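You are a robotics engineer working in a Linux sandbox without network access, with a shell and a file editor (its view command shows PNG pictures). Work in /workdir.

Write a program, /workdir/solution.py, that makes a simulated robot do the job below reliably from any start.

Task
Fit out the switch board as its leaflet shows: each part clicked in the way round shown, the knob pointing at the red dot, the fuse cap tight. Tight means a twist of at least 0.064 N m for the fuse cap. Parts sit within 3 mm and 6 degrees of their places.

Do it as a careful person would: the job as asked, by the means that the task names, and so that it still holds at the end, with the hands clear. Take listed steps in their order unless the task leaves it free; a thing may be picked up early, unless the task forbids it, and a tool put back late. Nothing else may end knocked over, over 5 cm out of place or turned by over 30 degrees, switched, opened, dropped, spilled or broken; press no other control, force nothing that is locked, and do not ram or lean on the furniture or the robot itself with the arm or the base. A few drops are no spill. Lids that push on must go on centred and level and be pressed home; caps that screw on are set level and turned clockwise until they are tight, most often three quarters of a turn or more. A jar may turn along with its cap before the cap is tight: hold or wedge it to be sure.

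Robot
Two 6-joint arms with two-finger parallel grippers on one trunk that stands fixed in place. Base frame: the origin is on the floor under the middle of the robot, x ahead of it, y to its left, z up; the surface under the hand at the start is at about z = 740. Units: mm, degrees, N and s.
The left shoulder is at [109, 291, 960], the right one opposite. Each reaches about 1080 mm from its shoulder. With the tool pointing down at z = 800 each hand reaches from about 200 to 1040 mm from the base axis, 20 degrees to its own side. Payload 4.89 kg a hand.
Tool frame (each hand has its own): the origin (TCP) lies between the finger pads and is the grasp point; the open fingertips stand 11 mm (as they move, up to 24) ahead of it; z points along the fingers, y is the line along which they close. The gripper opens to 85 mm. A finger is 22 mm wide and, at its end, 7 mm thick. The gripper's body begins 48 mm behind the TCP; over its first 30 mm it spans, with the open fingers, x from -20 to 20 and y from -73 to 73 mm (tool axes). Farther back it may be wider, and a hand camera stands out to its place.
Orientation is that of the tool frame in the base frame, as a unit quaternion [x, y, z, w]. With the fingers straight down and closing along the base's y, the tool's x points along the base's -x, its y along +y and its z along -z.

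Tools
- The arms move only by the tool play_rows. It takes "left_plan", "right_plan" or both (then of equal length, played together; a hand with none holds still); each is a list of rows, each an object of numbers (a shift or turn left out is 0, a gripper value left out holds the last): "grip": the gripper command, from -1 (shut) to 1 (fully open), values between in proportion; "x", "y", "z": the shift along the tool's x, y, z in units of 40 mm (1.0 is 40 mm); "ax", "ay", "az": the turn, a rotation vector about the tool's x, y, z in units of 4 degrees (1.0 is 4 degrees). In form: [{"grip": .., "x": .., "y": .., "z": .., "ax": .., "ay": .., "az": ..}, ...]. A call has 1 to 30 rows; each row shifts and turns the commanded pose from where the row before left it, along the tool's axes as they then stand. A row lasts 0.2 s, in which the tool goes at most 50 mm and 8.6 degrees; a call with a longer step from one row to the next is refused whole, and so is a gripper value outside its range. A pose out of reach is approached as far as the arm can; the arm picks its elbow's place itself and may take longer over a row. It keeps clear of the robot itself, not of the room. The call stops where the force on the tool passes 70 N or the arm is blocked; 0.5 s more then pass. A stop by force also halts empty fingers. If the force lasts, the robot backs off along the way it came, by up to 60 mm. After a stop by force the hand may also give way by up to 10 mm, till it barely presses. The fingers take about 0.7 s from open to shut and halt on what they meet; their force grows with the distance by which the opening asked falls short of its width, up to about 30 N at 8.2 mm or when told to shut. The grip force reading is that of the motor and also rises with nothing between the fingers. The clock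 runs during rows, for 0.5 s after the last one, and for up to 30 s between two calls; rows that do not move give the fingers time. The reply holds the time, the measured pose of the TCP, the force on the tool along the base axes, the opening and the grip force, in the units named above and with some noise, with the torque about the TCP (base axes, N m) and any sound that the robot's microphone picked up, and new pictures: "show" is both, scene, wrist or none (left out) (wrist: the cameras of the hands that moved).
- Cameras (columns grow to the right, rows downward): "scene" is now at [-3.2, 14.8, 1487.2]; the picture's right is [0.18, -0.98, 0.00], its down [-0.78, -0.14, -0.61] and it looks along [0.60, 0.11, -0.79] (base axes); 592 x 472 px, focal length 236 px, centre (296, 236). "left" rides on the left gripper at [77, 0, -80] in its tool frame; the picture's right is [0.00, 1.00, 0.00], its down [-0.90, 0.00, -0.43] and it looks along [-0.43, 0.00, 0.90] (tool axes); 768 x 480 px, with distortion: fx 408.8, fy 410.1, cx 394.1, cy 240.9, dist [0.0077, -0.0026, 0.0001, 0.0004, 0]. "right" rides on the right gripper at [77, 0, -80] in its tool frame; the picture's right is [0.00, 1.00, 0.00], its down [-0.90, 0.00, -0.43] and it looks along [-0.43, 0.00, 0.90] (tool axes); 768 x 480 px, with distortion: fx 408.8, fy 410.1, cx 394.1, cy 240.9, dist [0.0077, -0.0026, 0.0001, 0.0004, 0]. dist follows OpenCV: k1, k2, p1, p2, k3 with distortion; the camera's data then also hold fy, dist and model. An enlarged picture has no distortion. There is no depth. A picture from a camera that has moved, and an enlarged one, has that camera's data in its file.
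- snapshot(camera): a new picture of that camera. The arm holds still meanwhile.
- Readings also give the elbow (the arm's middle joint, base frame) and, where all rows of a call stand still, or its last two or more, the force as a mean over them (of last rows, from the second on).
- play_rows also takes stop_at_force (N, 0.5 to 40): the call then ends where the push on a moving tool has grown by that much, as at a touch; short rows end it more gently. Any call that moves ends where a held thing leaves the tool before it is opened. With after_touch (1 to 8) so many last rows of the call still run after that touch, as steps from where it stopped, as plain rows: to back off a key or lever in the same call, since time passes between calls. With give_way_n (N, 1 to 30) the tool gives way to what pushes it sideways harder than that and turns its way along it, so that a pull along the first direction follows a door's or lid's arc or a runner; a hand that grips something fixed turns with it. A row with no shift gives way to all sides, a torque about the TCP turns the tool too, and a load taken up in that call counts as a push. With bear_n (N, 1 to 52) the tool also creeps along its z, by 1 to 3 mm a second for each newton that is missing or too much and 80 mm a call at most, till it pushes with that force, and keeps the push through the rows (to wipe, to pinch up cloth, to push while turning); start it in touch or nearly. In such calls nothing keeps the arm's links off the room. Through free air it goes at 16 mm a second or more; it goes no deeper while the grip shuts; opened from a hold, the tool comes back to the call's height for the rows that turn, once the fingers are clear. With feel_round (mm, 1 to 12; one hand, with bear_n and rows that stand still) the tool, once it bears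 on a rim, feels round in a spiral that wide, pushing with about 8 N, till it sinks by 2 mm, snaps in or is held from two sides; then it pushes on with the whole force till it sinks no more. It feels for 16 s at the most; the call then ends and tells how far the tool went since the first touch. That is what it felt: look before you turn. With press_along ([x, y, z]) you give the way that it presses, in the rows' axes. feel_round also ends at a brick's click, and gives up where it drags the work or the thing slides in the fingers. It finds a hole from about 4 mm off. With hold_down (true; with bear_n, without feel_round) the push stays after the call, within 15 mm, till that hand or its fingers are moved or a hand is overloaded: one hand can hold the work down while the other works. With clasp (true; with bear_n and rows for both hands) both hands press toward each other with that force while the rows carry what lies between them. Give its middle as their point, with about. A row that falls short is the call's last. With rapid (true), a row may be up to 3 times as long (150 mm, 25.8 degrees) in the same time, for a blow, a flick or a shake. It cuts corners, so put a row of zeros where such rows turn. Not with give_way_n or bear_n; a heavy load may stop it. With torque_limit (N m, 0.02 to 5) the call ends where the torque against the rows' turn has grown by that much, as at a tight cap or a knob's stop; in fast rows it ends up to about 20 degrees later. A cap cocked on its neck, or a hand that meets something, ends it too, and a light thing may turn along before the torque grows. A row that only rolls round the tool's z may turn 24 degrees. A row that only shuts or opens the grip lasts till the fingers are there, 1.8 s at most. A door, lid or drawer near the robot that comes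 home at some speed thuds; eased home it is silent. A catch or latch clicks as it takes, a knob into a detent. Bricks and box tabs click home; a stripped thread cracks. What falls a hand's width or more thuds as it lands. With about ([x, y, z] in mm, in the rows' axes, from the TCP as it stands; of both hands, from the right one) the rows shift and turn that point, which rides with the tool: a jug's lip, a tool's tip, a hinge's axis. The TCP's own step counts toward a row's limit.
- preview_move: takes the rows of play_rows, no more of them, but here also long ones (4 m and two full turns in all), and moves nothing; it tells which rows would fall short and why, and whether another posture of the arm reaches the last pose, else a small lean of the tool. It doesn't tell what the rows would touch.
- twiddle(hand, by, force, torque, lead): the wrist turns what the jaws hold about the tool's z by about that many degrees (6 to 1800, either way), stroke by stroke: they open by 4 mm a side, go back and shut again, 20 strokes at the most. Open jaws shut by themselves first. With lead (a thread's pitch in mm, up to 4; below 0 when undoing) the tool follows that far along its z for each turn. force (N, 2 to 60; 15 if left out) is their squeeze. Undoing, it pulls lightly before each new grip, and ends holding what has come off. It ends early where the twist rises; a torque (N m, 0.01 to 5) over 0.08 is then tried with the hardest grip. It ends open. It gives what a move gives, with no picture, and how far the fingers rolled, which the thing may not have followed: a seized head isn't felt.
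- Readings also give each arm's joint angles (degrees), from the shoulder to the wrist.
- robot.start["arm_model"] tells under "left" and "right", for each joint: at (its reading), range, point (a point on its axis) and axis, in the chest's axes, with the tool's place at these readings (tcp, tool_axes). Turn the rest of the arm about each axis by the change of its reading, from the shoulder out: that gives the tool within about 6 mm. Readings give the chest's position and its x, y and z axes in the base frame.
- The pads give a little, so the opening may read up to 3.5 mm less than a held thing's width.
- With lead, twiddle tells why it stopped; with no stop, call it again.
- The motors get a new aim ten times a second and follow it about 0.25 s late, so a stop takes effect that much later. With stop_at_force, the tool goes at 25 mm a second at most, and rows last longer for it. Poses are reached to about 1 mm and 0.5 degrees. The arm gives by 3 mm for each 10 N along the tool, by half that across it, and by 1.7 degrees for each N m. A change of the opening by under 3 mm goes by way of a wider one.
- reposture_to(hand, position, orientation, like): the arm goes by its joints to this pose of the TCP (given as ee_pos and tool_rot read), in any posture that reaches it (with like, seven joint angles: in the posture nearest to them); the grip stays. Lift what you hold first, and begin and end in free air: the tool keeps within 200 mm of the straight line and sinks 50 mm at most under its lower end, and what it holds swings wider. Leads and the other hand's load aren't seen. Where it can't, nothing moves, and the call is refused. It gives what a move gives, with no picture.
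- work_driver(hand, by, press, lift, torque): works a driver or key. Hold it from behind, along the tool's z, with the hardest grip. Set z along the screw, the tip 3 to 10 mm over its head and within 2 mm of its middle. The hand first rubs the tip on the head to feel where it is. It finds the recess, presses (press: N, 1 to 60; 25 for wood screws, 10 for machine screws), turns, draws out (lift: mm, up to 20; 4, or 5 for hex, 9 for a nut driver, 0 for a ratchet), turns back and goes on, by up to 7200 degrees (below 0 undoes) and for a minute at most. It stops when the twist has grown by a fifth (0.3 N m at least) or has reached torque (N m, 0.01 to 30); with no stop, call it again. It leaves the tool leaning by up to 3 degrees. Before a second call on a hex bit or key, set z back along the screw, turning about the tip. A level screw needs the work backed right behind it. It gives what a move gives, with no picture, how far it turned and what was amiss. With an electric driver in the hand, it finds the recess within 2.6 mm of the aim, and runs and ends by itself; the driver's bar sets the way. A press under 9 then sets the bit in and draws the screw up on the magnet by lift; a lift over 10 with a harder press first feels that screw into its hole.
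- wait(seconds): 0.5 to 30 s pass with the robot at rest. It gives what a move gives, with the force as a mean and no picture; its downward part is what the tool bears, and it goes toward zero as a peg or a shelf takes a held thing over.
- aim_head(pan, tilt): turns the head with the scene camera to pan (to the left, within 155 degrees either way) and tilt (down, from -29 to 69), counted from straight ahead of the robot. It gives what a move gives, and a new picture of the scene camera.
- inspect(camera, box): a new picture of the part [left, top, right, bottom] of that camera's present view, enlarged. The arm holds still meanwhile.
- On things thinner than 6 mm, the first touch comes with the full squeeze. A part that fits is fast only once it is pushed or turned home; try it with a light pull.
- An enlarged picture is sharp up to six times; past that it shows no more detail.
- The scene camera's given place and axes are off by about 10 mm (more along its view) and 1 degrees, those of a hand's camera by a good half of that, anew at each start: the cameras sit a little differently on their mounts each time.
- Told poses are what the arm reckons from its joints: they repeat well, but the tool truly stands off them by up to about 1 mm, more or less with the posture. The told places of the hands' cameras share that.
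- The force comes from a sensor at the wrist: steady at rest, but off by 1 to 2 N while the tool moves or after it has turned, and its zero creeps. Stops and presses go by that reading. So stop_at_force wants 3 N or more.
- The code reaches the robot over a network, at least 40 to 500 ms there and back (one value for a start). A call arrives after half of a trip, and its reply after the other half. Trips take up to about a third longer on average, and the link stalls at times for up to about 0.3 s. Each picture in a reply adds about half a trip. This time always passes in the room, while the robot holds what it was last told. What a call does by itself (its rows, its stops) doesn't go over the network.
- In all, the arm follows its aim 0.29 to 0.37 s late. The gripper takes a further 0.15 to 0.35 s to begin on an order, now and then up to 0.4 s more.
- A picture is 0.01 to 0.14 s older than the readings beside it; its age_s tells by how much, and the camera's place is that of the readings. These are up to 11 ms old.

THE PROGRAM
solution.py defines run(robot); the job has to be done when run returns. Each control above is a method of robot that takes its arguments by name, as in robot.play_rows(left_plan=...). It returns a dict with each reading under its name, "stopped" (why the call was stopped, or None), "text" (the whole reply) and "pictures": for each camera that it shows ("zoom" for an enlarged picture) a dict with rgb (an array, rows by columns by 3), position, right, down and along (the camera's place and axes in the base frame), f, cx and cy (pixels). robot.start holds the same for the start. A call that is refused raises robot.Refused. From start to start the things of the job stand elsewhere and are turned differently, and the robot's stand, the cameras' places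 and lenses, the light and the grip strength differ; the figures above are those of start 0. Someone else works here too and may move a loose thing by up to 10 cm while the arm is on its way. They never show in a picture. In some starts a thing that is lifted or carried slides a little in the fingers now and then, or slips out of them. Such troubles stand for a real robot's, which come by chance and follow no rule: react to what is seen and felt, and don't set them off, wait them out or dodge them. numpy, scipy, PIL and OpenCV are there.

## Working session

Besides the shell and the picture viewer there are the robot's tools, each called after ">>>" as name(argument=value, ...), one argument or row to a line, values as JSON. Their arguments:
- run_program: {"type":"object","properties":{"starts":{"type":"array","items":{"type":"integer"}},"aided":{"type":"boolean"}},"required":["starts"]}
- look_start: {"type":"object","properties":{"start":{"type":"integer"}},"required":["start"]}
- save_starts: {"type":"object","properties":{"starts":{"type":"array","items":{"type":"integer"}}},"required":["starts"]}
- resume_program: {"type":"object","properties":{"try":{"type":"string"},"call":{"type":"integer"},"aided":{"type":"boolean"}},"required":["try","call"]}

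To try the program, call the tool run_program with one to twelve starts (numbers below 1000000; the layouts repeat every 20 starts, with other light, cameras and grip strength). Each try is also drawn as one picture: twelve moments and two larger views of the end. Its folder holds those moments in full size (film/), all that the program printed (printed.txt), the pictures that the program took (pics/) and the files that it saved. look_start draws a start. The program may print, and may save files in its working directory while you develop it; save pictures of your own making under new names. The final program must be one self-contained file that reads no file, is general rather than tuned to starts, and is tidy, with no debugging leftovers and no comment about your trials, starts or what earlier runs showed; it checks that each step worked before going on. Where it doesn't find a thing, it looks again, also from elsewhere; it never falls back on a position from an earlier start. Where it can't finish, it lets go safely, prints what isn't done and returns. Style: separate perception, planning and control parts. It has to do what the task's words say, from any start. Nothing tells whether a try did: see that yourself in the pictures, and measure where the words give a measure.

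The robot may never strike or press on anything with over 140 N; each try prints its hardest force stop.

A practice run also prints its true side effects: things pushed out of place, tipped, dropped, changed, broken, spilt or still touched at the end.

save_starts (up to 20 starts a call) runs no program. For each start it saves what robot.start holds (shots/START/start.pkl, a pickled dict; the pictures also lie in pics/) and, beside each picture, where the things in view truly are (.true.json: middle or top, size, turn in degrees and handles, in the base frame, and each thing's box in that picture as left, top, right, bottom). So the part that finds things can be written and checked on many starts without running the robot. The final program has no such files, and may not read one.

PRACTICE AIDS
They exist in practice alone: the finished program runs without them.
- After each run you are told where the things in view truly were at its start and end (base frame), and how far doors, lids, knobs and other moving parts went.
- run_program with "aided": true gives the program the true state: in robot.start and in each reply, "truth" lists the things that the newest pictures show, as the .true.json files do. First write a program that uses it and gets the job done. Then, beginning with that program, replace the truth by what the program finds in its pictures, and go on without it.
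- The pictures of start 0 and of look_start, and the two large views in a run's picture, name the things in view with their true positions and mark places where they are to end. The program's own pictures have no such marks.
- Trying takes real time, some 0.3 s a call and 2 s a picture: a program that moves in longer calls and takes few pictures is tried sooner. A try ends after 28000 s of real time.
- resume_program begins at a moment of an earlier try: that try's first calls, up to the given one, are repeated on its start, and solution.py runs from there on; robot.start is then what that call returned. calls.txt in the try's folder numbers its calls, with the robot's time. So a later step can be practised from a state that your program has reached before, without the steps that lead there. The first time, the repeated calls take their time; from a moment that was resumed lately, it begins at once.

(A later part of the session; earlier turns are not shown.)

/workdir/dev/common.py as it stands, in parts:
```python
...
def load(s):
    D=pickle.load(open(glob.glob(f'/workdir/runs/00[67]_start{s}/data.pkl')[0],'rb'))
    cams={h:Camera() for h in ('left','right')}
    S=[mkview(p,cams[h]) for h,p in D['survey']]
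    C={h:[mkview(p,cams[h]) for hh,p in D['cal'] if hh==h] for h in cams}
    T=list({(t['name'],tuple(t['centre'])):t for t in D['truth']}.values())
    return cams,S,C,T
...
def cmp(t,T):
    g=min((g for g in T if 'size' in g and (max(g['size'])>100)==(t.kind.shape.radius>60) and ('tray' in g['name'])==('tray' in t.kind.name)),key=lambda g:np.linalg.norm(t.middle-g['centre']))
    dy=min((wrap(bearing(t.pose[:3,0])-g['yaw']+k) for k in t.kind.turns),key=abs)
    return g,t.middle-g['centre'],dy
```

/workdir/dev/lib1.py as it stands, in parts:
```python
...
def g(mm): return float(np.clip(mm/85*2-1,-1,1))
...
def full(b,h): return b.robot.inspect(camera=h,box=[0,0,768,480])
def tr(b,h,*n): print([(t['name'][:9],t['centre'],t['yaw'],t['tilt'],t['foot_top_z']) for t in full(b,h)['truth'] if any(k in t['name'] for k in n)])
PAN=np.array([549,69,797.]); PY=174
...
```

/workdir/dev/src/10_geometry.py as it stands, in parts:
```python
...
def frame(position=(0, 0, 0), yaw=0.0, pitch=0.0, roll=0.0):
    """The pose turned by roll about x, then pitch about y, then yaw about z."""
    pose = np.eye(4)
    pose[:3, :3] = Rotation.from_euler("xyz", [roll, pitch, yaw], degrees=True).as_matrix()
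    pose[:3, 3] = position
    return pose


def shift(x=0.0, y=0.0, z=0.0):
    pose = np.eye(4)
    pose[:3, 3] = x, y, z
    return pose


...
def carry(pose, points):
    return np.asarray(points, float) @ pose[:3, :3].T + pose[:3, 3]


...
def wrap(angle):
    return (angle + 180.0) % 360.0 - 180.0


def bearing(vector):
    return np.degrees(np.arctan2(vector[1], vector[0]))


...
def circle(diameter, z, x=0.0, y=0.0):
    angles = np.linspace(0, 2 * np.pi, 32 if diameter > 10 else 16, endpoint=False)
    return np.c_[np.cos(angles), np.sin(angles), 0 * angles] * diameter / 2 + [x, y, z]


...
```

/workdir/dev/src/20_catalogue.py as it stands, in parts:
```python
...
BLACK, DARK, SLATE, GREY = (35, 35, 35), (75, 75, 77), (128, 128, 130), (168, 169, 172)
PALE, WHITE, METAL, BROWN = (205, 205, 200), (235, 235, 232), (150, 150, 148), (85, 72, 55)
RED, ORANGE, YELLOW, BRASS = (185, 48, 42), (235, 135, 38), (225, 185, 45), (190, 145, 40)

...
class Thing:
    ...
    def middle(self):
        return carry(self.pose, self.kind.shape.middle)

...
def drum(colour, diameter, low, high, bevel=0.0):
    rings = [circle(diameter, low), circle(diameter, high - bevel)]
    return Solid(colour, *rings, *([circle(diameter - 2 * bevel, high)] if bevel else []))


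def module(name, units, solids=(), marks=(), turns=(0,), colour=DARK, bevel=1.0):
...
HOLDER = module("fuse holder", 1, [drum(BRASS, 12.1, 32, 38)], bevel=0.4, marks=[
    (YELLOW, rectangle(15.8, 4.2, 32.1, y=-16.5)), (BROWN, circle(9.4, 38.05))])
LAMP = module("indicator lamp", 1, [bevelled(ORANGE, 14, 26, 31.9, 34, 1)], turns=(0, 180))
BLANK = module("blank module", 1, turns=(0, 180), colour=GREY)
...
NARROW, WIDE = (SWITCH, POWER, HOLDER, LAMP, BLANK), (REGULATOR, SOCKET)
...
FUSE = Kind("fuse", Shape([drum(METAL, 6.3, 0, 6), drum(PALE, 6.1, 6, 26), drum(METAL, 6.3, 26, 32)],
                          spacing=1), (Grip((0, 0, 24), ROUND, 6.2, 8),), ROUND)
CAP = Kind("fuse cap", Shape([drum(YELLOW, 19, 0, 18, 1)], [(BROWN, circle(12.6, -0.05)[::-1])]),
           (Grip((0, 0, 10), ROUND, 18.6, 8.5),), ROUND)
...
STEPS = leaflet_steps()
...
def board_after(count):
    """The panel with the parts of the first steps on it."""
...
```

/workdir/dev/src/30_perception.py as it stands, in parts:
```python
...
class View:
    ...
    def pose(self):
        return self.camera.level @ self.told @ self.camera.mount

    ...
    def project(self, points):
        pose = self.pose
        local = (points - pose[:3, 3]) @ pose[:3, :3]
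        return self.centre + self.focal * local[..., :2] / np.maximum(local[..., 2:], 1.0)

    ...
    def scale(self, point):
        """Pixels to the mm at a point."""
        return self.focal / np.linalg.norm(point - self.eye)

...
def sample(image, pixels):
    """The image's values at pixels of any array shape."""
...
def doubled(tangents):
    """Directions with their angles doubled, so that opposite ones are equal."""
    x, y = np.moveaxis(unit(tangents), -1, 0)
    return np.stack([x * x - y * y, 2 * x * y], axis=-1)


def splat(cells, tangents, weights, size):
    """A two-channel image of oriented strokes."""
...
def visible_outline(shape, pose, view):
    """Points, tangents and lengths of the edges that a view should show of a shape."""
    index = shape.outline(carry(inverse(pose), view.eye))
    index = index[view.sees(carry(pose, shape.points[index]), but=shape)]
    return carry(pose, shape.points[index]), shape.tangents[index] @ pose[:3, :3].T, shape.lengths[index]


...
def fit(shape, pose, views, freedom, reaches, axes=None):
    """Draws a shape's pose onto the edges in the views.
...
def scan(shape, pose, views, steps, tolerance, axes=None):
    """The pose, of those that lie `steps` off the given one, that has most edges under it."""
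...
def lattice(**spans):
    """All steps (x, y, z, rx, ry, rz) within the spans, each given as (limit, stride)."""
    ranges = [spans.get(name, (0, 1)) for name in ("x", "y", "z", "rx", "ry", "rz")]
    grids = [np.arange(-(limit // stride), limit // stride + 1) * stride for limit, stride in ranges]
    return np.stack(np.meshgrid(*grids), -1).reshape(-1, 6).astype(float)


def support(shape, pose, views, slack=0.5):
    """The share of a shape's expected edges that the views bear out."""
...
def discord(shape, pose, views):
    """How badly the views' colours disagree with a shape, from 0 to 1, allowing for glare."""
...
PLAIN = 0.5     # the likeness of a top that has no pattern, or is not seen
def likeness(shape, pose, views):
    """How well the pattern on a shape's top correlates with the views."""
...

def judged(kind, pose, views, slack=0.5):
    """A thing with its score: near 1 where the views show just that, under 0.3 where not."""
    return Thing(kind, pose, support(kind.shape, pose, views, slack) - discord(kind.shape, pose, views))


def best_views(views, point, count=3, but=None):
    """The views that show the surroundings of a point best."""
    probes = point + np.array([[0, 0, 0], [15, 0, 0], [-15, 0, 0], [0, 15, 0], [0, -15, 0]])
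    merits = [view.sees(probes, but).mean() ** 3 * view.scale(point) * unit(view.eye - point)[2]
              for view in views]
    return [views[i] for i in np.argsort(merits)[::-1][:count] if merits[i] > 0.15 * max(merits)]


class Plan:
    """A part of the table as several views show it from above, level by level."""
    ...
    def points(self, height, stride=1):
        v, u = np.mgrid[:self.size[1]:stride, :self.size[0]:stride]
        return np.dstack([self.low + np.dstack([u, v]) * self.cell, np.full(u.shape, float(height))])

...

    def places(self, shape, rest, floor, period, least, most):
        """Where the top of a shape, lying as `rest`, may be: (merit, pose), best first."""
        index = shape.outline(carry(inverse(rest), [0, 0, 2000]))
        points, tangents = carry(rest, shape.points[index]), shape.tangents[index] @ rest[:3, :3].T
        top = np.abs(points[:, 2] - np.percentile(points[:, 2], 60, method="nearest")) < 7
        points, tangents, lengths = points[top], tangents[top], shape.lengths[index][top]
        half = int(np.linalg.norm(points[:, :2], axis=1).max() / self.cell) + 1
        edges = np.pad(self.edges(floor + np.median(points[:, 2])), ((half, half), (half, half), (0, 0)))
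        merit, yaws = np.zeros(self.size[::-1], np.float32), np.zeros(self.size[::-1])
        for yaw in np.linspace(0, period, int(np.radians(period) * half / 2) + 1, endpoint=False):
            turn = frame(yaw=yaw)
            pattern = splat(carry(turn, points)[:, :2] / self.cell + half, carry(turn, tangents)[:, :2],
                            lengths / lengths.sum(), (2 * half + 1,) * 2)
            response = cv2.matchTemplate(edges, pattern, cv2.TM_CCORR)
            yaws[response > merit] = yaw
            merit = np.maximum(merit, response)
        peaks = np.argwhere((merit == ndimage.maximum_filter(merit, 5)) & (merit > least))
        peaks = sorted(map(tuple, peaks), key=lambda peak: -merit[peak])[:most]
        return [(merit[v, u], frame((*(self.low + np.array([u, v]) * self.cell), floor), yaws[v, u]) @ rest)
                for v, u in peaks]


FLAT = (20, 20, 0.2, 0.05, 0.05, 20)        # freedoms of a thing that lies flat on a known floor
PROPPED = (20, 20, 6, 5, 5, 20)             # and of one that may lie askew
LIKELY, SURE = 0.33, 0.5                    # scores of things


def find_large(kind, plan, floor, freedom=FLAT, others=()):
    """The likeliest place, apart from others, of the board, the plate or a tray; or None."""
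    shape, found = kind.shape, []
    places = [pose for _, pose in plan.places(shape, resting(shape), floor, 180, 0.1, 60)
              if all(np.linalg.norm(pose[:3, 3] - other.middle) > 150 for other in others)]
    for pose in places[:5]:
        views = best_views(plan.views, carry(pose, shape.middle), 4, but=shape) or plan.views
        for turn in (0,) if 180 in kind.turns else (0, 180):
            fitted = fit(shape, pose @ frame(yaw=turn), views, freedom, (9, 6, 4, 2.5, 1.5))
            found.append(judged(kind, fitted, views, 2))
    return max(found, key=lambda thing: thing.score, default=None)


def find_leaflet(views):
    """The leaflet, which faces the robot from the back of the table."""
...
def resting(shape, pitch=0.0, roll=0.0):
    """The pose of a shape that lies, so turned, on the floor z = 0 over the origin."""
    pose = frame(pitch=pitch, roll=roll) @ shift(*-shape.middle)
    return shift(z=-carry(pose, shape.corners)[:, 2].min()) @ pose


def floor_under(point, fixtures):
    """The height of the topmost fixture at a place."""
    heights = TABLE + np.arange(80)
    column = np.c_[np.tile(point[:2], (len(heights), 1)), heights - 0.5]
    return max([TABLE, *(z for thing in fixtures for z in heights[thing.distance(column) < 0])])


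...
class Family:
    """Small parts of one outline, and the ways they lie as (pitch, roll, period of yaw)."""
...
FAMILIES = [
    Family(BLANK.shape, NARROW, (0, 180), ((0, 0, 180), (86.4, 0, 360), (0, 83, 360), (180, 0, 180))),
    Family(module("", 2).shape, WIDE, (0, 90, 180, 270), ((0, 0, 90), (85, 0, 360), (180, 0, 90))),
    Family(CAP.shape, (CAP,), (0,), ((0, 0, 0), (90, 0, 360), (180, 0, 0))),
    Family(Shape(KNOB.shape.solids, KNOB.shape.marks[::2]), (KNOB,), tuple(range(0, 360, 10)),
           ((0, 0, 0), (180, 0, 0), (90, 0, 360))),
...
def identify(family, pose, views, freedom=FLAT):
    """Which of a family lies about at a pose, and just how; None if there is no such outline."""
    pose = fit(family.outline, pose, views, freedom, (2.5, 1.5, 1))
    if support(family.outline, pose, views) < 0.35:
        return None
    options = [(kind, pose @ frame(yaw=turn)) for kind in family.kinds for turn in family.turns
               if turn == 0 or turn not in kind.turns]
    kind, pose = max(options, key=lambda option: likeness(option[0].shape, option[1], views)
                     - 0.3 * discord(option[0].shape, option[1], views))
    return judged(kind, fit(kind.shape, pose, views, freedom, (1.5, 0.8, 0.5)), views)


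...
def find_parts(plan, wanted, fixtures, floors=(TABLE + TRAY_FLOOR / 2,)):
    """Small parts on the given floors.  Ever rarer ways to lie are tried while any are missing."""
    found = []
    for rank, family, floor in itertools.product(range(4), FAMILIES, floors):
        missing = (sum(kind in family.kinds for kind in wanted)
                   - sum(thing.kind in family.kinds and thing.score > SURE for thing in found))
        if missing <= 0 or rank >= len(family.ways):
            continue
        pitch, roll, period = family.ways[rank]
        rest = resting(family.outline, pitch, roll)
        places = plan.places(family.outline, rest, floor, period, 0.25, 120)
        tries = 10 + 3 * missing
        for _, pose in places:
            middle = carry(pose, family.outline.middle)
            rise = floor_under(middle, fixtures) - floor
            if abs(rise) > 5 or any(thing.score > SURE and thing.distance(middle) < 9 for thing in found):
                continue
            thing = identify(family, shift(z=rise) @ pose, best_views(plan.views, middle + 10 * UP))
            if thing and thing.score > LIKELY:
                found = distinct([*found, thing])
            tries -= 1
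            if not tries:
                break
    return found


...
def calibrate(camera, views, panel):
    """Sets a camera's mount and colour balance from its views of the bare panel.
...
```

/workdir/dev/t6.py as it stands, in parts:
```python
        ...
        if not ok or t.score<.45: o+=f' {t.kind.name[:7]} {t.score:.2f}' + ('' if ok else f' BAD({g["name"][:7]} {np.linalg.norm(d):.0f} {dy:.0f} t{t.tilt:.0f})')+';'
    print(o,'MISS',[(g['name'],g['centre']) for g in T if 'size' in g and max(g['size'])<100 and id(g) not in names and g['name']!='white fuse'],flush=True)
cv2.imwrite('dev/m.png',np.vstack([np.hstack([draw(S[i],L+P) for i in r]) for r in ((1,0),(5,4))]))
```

```bash
cd /workdir && cat >> dev/common.py <<'E'
KINDS={k.name:k for k in NARROW+WIDE+(CAP,KNOB,PLATE)}; KINDS['white fuse']=FUSE
def truth_thing(g):
    k=KINDS[g['name']]; return Thing(k,frame((*g['centre'][:2],g['foot_top_z'][0]),g['yaw']))
def prep(s):
    cams,S,C,T=load(s); f=f'/tmp/prep{s}.pkl'
    if not os.path.exists(f):
        panel=find_large(board_after(0),Plan(S,(300,-400),(1000,400),4),740)
        for h in cams: p=calibrate(cams[h],C[h],panel)
        L=[p,find_large(PLATE,Plan(S,(280,-650),(1100,650),3),756,PROPPED),find_leaflet(S[:4])]
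        for v in S: v.covers=L[:3]
        plan=Plan(S,(280,-650),(1100,650),3)
        L+=[find_large(MODULE_TRAY,plan,740,others=L[:2])]; L+=[find_large(PLATE_TRAY,plan,740,others=[p,L[3]])]
        pickle.dump(({h:c.__dict__ for h,c in cams.items()},[t.pose for t in L]),open(f,'wb'))
    cd,ps=pickle.load(open(f,'rb'))
    for h in cams: cams[h].__dict__.update(cd[h])
    L=[Thing(k,p) for k,p in zip((board_after(0),PLATE,LEAFLET,MODULE_TRAY,PLATE_TRAY),ps)]
    for v in S: v.covers=L[:3]
    return S,L,T
def crop(v,P,things=(),r=40,out=200,txt=''):
    u=v.project(np.array(P,float)); k=out/2/(r*v.scale(np.array(P,float)))
    im=cv2.warpAffine(np.uint8(v.image.clip(0,255))[:,:,::-1],np.array([[k,0,out/2-k*u[0]],[0,k,out/2-k*u[1]]]),(out,out),flags=cv2.INTER_CUBIC)
    for t in things:
        for a in (v.project(visible_outline(t.kind.shape,t.pose,v)[0])-u)*k+out/2: cv2.circle(im,tuple(np.int32(a*16)),10,(255,0,255),-1,cv2.LINE_AA,4)
    for i,l in enumerate(txt.split('\n')): cv2.putText(im,l,(2,12+13*i),0,.42,(255,0,0),1,cv2.LINE_AA)
    return im
def sheet(ims,cols,name='/workdir/dev/m.png'):
    ims=ims+[0*ims[0]]*(-len(ims)%cols); cv2.imwrite(name,np.vstack([np.hstack(ims[i:i+cols]) for i in range(0,len(ims),cols)]))
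E
cat > dev/t8.py <<'E'
exec(open('/workdir/dev/common.py').read())
ims=[]
for s,n,x in ((20,'fuse holder',593),(20,'power switch',600),(20,'socket module',717),(24,'fuse holder',820),(25,'power switch',784),(27,'fuse cap',545),(28,'indicator lamp',475),(31,'socket module',873),(33,'light switch',602),(33,'regulator knob',530),(34,'light switch',625),(34,'power switch',713),(35,'light switch',774),(39,'fuse cap',556),(39,'fuse holder',812),(27,'power switch',711)):
    S,L,T=prep(s); g=[g for g in T if g['name']==n and abs(g['centre'][0]-x)<2][0]; t=truth_thing(g)
    V=best_views(S,t.middle+10*UP); sh=t.kind.shape; t.pose=fit(sh,t.pose,V,FLAT,(2,1,.5))
    fam=FAMILY[t.kind]; pl=Plan(S,t.middle-30,t.middle+30,1.5).places(fam.outline,resting(fam.outline),742,fam.ways[0][2],0,1)
    for v in V[:2]: ims.append(crop(v,t.middle,[t] if v is V[1] else [],txt=f'{s} s{support(sh,t.pose,[v]):.2f} d{discord(sh,t.pose,[v]):.2f} l{likeness(sh,t.pose,[v]):.2f}\nm{pl[0][0]:.2f} f{v.faint:.1f} t{g["tilt"]}'))
sheet(ims,8)
E
python3 dev/t8.py
```

```text
(no output)
```

View /workdir/dev/m.png

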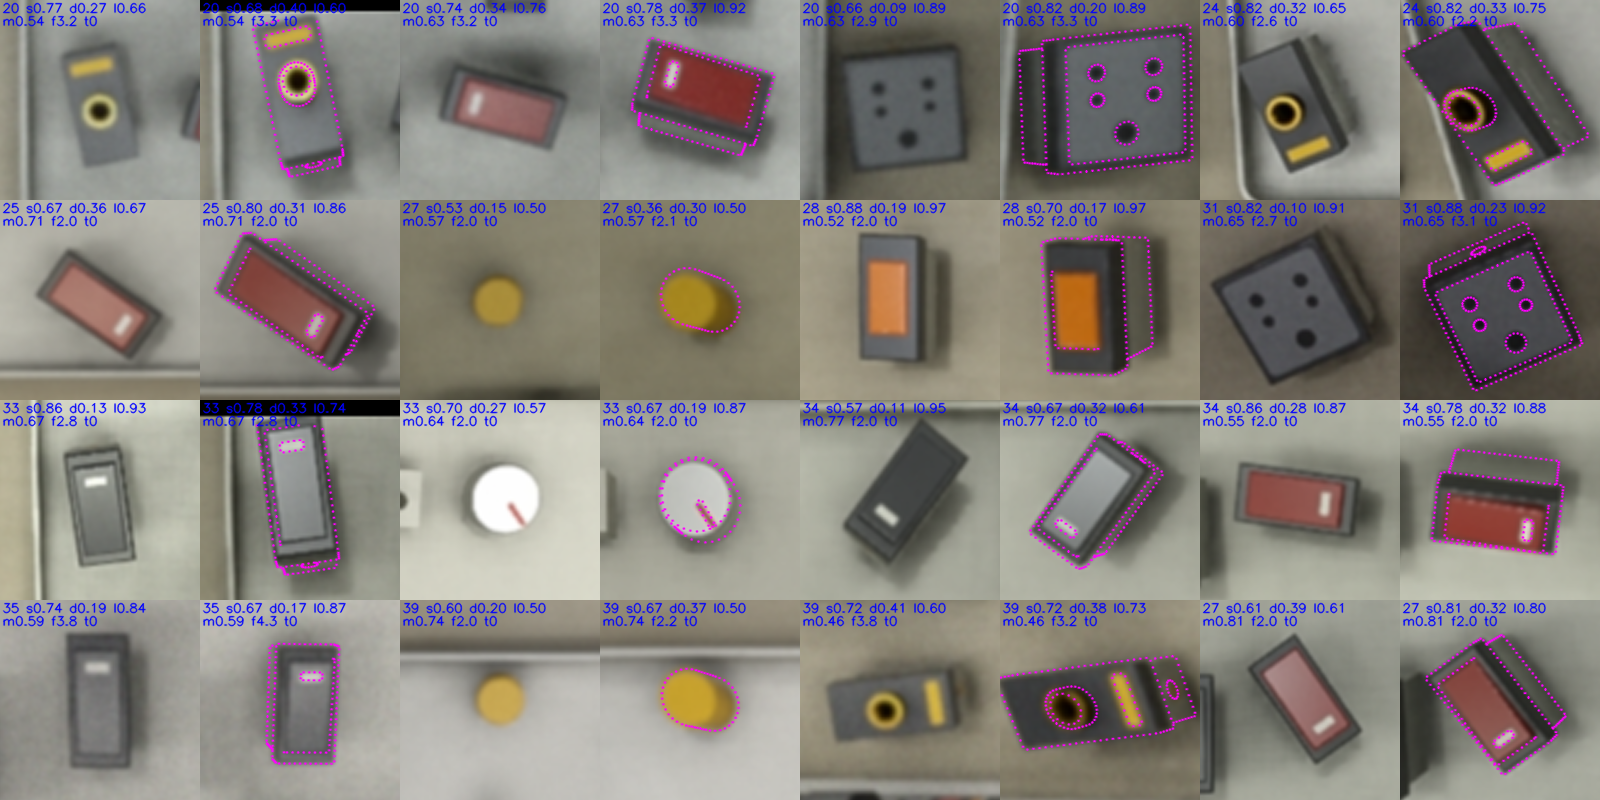

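```bash
cd /workdir && python3 - <<'E'
p='/workdir/dev/src/30_perception.py'; s=open(p).read()
a=s.index('def judged('); b=s.index('def best_views(')
s=s[:a]+'''def judged(kind, pose, views, slack=0.5):
    """A thing with its score: near 1 where the views show just that, near 0 where they do not."""
    shape = kind.shape
    return Thing(kind, pose, support(shape, pose, views, slack) - 0.8 * discord(shape, pose, views)
                 + 0.6 * (likeness(shape, pose, views) - PLAIN))


'''+s[b:]
a=s.index("        half = int(np.linalg.norm(points[:, :2]"); b=s.index("FLAT = (")
s=s[:a]+'''        half = int(np.linalg.norm(points[:, :2], axis=1).max() / self.cell) + 1
        edges = self.edges(floor + np.median(points[:, 2]))
        padded = np.pad(edges, ((half, half), (half, half), (0, 0)))
        merit, yaws = np.zeros(self.size[::-1], np.float32), np.zeros(self.size[::-1])
        for yaw in np.linspace(0, period, int(np.radians(period) * half / 2) + 1, endpoint=False):
            turn = frame(yaw=yaw)
            pattern = splat(carry(turn, points)[:, :2] / self.cell + half, carry(turn, tangents)[:, :2],
                            lengths / lengths.sum(), (2 * half + 1,) * 2)
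            response = cv2.matchTemplate(padded, pattern, cv2.TM_CCORR)
            yaws[response > merit] = yaw
            merit = np.maximum(merit, response)
        spread = points[:, :2] / np.ptp(points[:, :2], axis=0)
        sides = np.round(bearing(spread.T) / 90).astype(int) % 4

        def all_round(pose):
            found = sample(edges, (carry(pose, points)[:, :2] - self.low) / self.cell)
            agreement = (found * doubled(tangents @ pose[:2, :3].T)).sum(1)
            shares = np.bincount(sides, agreement, 4) / np.maximum(np.bincount(sides, minlength=4), 1)
            return (shares.mean() + shares.min()) / 2

        peaks = np.argwhere((merit == ndimage.maximum_filter(merit, 5)) & (merit > least))
        peaks = sorted(map(tuple, peaks), key=lambda peak: -merit[peak])[:800]
        poses = [frame((*(self.low + np.array([u, v]) * self.cell), floor), yaws[v, u]) for v, u in peaks]
        places = sorted(((all_round(pose), pose @ rest) for pose in poses), key=lambda place: -place[0])
        return [place for place in places if place[0] > least]


'''+s[b:]
s=s.replace("def places(self, shape, rest, floor, period, least, most):","def places(self, shape, rest, floor, period, least):")
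s=s.replace("floor, 180, 0.1, 60)","floor, 180, 0.05)").replace("floor, period, 0.25, 120)","floor, period, 0.2)")
s=s.replace("tries = 10 + 3 * missing","tries = 4 + 2 * missing")
s=s.replace('''    Family(BLANK.shape, NARROW, (0, 180), ((0, 0, 180), (86.4, 0, 360), (0, 83, 360), (180, 0, 180))),
    Family(module("", 2).shape, WIDE, (0, 90, 180, 270), ((0, 0, 90), (85, 0, 360), (180, 0, 90))),
''','''    Family(module("", 2).shape, WIDE, (0, 90, 180, 270), ((0, 0, 90), (85, 0, 360), (180, 0, 90))),
    Family(BLANK.shape, NARROW, (0, 180), ((0, 0, 180), (86.4, 0, 360), (0, 83, 360), (180, 0, 180))),
''')
s=s.replace("LIKELY, SURE = 0.33, 0.5  ","LIKELY, SURE = 0.3, 0.55  ")
open(p,'w').write(s)
p='/workdir/dev/src/20_catalogue.py'; s=open(p).read()
s=s.replace("(BROWN, circle(9.4, 38.05))","(BLACK, circle(8, 38.05))").replace("drum(YELLOW, 19, 0, 18, 1)","drum(YELLOW, 18.5, 0, 18.2, 1)").replace("(185, 48, 42)","(175, 62, 56)")
open(p,'w').write(s)
E
cat > dev/t6.py <<'E'
exec(open('/workdir/dev/common.py').read())
ims=[]
for s in map(int,sys.argv[1:]):
    S,L,T=prep(s); t4=time.time()
    plan=Plan(S,(280,-650),(1100,650),1.5)
    P=find_parts(plan,[st.kind for st in STEPS if st.kind is not FUSE],L)
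    o=f'{s} {time.time()-t4:.0f}s '; names=[]; sc=[]
    for t in P:
        g,d,dy=cmp(t,T); ok=np.linalg.norm(d[:2])<5 and t.kind.name in g['name'] and abs(dy)<15
        if ok: names.append(id(g))
        if not ok or t.score<.55:
            o+=f' {t.kind.name[:7]} {t.score:.2f}' + ('' if ok else f' BAD({g["name"][:7]} {np.linalg.norm(d):.0f} t{t.tilt:.0f})')+';'
            ims.append(crop(best_views(S,t.middle+10*UP)[0],t.middle,[t],out=160,txt=f'{s} {t.kind.name[:7]} {t.score:.2f} t{t.tilt:.0f}'))
    print(o,'MISS',[(g['name'],g['centre']) for g in T if 'size' in g and max(g['size'])<100 and id(g) not in names and g['name']!='white fuse'],flush=True)
sheet(ims,10,f'dev/m{sys.argv[1]}.png')
E
(python3 dev/t6.py $(seq 20 29) > dev/o1.txt 2>&1 & python3 dev/t6.py $(seq 30 39) > dev/o2.txt 2>&1; wait); cat dev/o1.txt dev/o2.txt; python3 -m cProfile -s tottime dev/t6.py 22 | head -22 | tail -17 | cut -c1-130; python3 -c "
import cv2,numpy as np
cv2.imwrite('dev/m.png',np.vstack([cv2.imread('dev/m20.png'),cv2.imread('dev/m30.png')]))"
```

```text
20 16s  fuse ho 0.50; fan reg 0.43 BAD(socket  5 t180); fan reg 0.32 BAD(fuse ca 147 t180); MISS [('socket module', [717.0, 489.0, 756.0])]
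21 5s  MISS []
22 11s  blank m 0.51; MISS []
23 5s  MISS []
24 6s  MISS []
25 5s  MISS []
26 6s  MISS []
27 8s  fuse ca 0.42; MISS []
28 13s  blank m 0.53; MISS [('indicator lamp', [475.0, 151.0, 757.0])]
29 5s  MISS []
30 8s  fuse ca 0.48; blank m 0.44 BAD(regulat 238 t0); blank m 0.42 BAD(regulat 232 t0); MISS []
31 12s  MISS [('socket module', [873.0, 317.0, 756.0])]
32 5s  fuse ca 0.44 BAD(white f 305 t0); blank m 0.33 BAD(white f 196 t0); MISS []
33 8s  fuse ca 0.53; MISS []
34 13s  indicat 0.44; light s 0.39; blank m 0.34 BAD(white f 232 t0); MISS []
35 13s  blank m 0.40 BAD(regulat 272 t0); blank m 0.38 BAD(regulat 247 t0); blank m 0.38; MISS []
36 11s  blank m 0.55 BAD(fuse ho 271 t0); socket  0.46; blank m 0.42 BAD(power s 28 t0); fan reg 0.34 BAD(indicat 373 t180); fuse ca 0.31 BAD(fuse ca 205 t0); blank m 0.31 BAD(fuse ho 301 t0); MISS []
37 6s  MISS []
38 5s  MISS []
39 14s  blank m 0.51; fuse ca 0.45; blank m 0.37 BAD(regulat 196 t86); MISS [('fuse holder', [812.0, 147.0, 759.0])]
   ncalls  tottime  percall  cumtime  percall filename:lineno(function)
      171    5.658    0.033    5.658    0.033 {matchTemplate}
   196058    2.265    0.000    2.265    0.000 {method 'reduce' of 'numpy.ufunc' objects}
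    53691    1.647    0.000    3.541    0.000 10_geometry.py:124(hides)
    34434    0.394    0.000    0.593    0.000 _index_tricks_impl.py:344(__getitem__)
        7    0.178    0.025    8.459    1.208 30_perception.py:334(places)
    35907    0.161    0.000    0.170    0.000 10_geometry.py:50(carry)
        7    0.160    0.023    2.304    0.329 30_perception.py:318(edges)
      231    0.131    0.001    0.315    0.001 30_perception.py:103(splat)
     6950    0.125    0.000    0.142    0.000 30_perception.py:44(project)
     2843    0.121    0.000    3.814    0.001 30_perception.py:58(sees)
    70207    0.119    0.000    0.186    0.000 numeric.py:1420(normalize_axis_tuple)
    33346    0.114    0.000    0.317    0.000 _linalg.py:2623(norm)
     9567    0.111    0.000    0.381    0.000 numeric.py:1556(cross)
       76    0.109    0.001    0.109    0.001 {GaussianBlur}
      120    0.098    0.001    0.131    0.001 30_perception.py:49(on_level)
       60    0.097    0.002    0.202    0.003 30_perception.py:113(ridges)
```

View /workdir/dev/m.png

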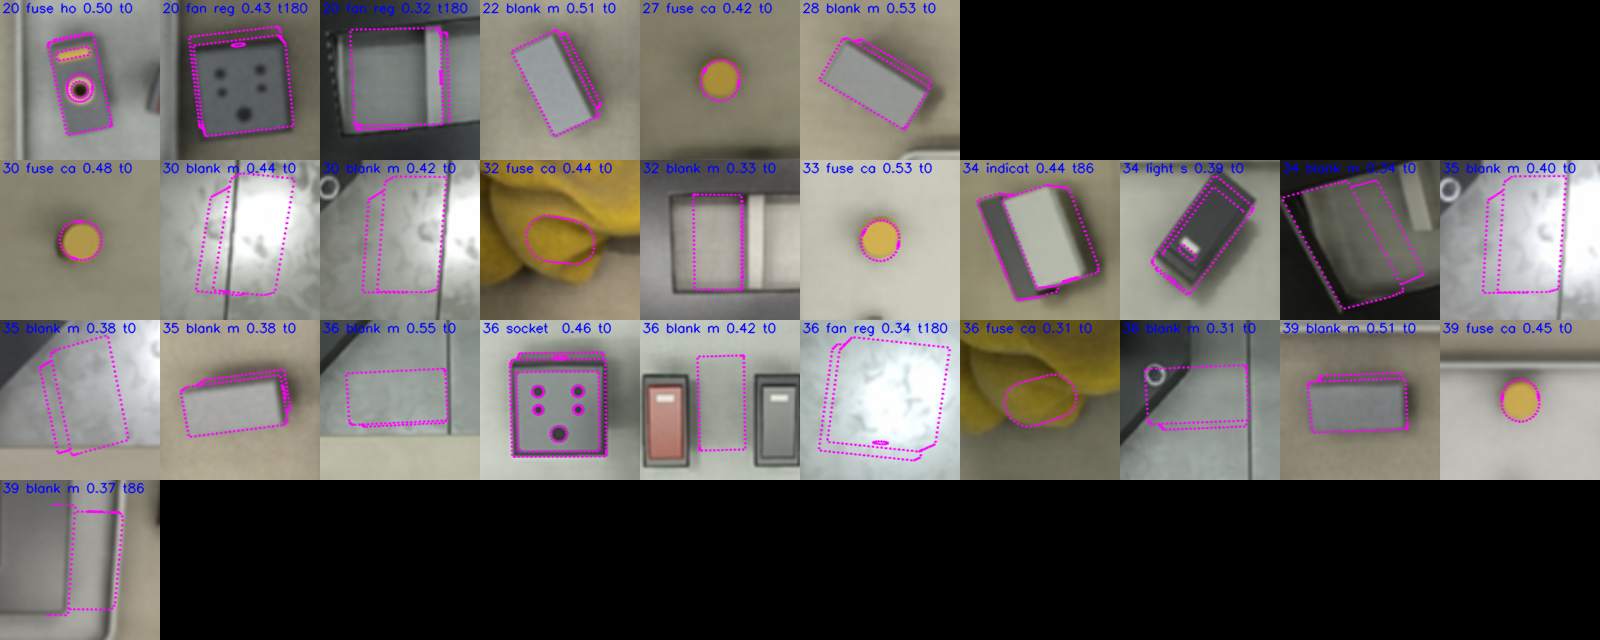

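```bash
cd /workdir && cat > dev/t8.py <<'E'
exec(open('/workdir/dev/common.py').read())
ims=[]
for s,n,x in ((20,'socket module',717),(28,'indicator lamp',475),(31,'socket module',873),(39,'fuse holder',812),(34,'light switch',625)):
    S,L,T=prep(s); g=[g for g in T if g['name']==n and abs(g['centre'][0]-x)<2][0]; t=truth_thing(g)
    fam=FAMILY[t.kind]; plan=Plan(S,(280,-650),(1100,650),1.5); pl=plan.places(fam.outline,resting(fam.outline),742,fam.ways[0][2],.2)
    print(s,n,len(pl),np.array([p[0] for p in pl[:22]]))
    e=np.linalg.norm(plan.edges(773),axis=2); u,v=((t.middle[:2]-plan.low)/1.5).astype(int)
    ims.append(cv2.cvtColor(cv2.resize(np.uint8(e[v-25:v+25,u-25:u+25].clip(0,1)*255),(200,200)),cv2.COLOR_GRAY2BGR)); k=0
    for i,(m,pose) in enumerate(pl):
        if np.linalg.norm(pose[:2,3]-t.middle[:2])<12:
            V=best_views(S,t.middle+10*UP); pose=shift(z=floor_under(t.middle,L)-742)@pose; r=identify(fam,pose,V)
            print('  ',i,round(m,2),pose[:3,3]-t.pose[:3,3],wrap(bearing(pose[:3,0])-g['yaw']),r and (r.kind.name,r.score,r.pose[:3,3]-t.pose[:3,3]))
            if not k: ims+=[crop(v,t.middle,[r] if r else []) for v in (V+V+V)[:3]]
            k=1
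sheet(ims,8)
E
python3 dev/t8.py
```

```text
20 socket module 14 [0.59 0.5  0.32 0.29 0.27 0.25 0.24 0.22 0.21 0.21 0.2  0.2  0.2  0.2 ]
   1 0.5 [-0.5 -2.   0. ] 89.29411764705884 ('socket module', np.float64(0.31927626818430627), array([ 0.09, -2.55, -0.01]))
28 indicator lamp 15 [0.65 0.65 0.61 0.57 0.56 0.49 0.49 0.4  0.26 0.26 0.25 0.25 0.23 0.22 0.22]
   6 0.49 [0.  4.5 0. ] 178.66666666666669 ('indicator lamp', np.float64(0.19945354700913132), array([ 1.36,  4.83, -0.15]))
31 socket module 16 [0.53 0.52 0.3  0.29 0.28 0.26 0.24 0.24 0.24 0.24 0.23 0.23 0.23 0.22 0.2  0.2 ]
   1 0.52 [-3.5  2.   0. ] 91.47058823529414 ('fan regulator', np.float64(-0.03648184269550661), array([-4.34,  2.49,  0.08]))
39 fuse holder 10 [0.66 0.65 0.55 0.53 0.45 0.45 0.39 0.37 0.31 0.24]
   6 0.39 [-2.5 -0.5  0. ] -179.33333333333337 ('fuse holder', np.float64(0.18405430651816634), array([-2.85, -1.3 ,  0.21]))
34 light switch 15 [0.67 0.6  0.53 0.51 0.5  0.46 0.43 0.28 0.25 0.22 0.22 0.21 0.21 0.21 0.2 ]
   0 0.67 [ 0.   0.5 -3. ] 1.3333333333333428 ('light switch', np.float64(0.39174017780625214), array([ 1.26,  1.16, -3.1 ]))
```

View /workdir/dev/m.png

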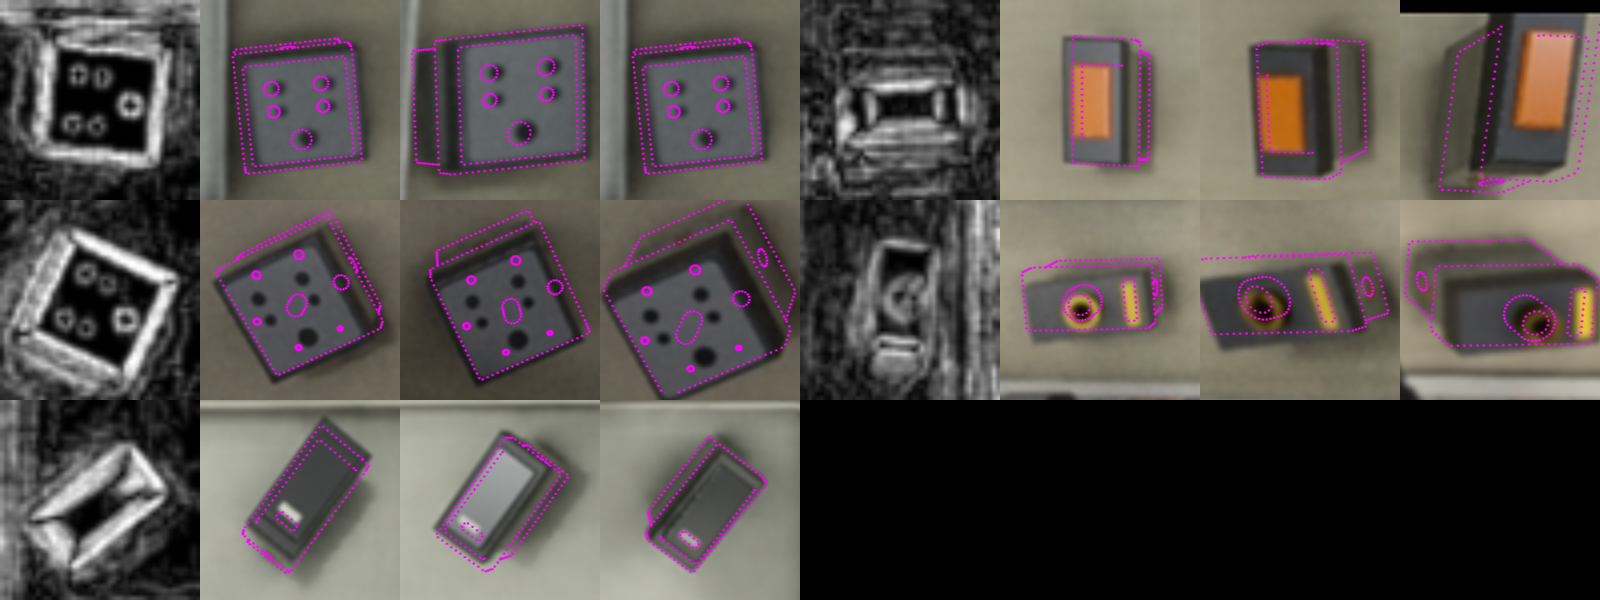

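```bash
cd /workdir && python3 - <<'E'
p='/workdir/dev/src/30_perception.py'; s=open(p).read()
s=s.replace("FLAT = (20, 20, 0.2, 0.05, 0.05, 20)   ","FLAT = (20, 20, 0.02, 0.01, 0.01, 20)  ")
s=s.replace("""    pose = fit(family.outline, pose, views, freedom, (2.5, 1.5, 1))
""","""    pose = scan(family.outline, pose, views, lattice(x=(7, 1), y=(7, 1), rz=(4, 4)), 0.8)
    pose = fit(family.outline, pose, views, freedom, (1.5, 1))
""")
open(p,'w').write(s)
E
rm /tmp/prep*; (python3 dev/t6.py $(seq 20 29) > dev/o1.txt 2>&1 & python3 dev/t6.py $(seq 30 39) > dev/o2.txt 2>&1; wait); cat dev/o1.txt dev/o2.txt; grep '^---' dev/sum.txt | cut -c1-62 | paste - - 
```

```text
20 6s  MISS []
21 6s  MISS []
22 13s  blank m 0.47; MISS []
23 7s  MISS []
24 7s  MISS []
25 6s  MISS []
26 6s  blank m 0.34 BAD(white f 170 t0); MISS []
27 11s  regulat 0.54; fuse ca 0.41; blank m 0.33 BAD(fuse ho 247 t0); MISS []
28 14s  blank m 0.50; MISS []
29 6s  MISS []
30 9s  blank m 0.53 BAD(regulat 249 t0); fuse ca 0.50; blank m 0.50 BAD(regulat 235 t0); MISS []
31 9s  MISS []
32 21s  socket  0.53; blank m 0.50; light s 0.50; power s 0.49; fan reg 0.47; fuse ca 0.46 BAD(white f 305 t0); indicat 0.38; MISS []
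33 8s  fuse ca 0.55; fuse ca 0.39 BAD(fuse ca 214 t0); MISS []
34 14s  blank m 0.50; blank m 0.45 BAD(indicat 277 t86); blank m 0.35 BAD(white f 227 t180); blank m 0.32 BAD(socket  254 t180); MISS []
35 14s  blank m 0.45 BAD(regulat 274 t0); blank m 0.39 BAD(regulat 249 t0); blank m 0.37; MISS []
36 7s  blank m 0.68 BAD(fuse ho 266 t0); blank m 0.40 BAD(power s 28 t0); blank m 0.35 BAD(fuse ho 296 t0); blank m 0.32 BAD(fuse ca 161 t0); MISS []
37 7s  MISS []
38 6s  MISS []
39 16s  blank m 0.50; fuse ca 0.48; fuse ho 0.40; blank m 0.33 BAD(regulat 196 t86); MISS []
--- 0 [537.8, 456.9, 1071.0] [557.6, -58.4, 1088.4] [10.1, 52.	--- 1 [647.3, 330.7, 1063.4] [573.0, -159.2, 1053.0] [2.8, 51.
--- 2 [650.4, 409.0, 1076.7] [559.2, -36.9, 1003.0] [4.2, 53.5	--- 3 [705.5, 351.8, 1039.8] [538.8, -154.8, 1069.3] [7.1, 38.
--- 4 [659.0, 307.0, 1091.2] [720.5, -287.4, 999.1] [-9.0, 38.	--- 5 [670.7, 408.7, 1049.7] [549.4, -110.1, 1086.1] [1.2, 49.
--- 6 [559.7, 464.4, 1025.2] [548.7, -115.6, 1072.3] [8.1, 51.	--- 7 [507.9, 329.6, 1000.3] [546.4, -125.6, 1034.3] [2.7, 49.
--- 8 [533.3, 365.0, 1008.8] [649.4, -124.3, 1017.2] [1.3, 49.	--- 9 [649.7, 284.2, 1025.2] [654.3, -285.7, 1070.5] [-5.9, 53
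--- 10 [566.4, 346.9, 1058.8] [672.1, -196.9, 1025.4] [5.3, 45	--- 11 [628.1, 502.0, 1016.3] [641.9, -82.4, 994.9] [-0.5, 51.
--- 12 [616.9, 462.0, 1016.2] [553.1, -92.6, 1077.4] [4.7, 50.	--- 13 [550.3, 366.0, 1010.9] [555.3, -77.8, 1091.1] [3.1, 52.
--- 14 [698.8, 378.7, 1011.0] [502.5, -248.3, 1056.9] [-0.7, 4	--- 15 [654.9, 292.5, 1031.9] [520.2, -209.1, 1048.4] [7.0, 48
--- 16 [538.9, 352.6, 989.4] [675.8, -279.5, 1038.4] [-3.1, 42	--- 17 [559.6, 522.7, 1000.5] [559.7, -33.8, 994.1] [8.2, 47.2
--- 18 [549.6, 340.9, 1055.7] [597.3, -48.4, 1008.5] [7.1, 54.	--- 19 [585.6, 525.1, 1060.4] [545.3, -129.3, 1045.8] [10.9, 4
```

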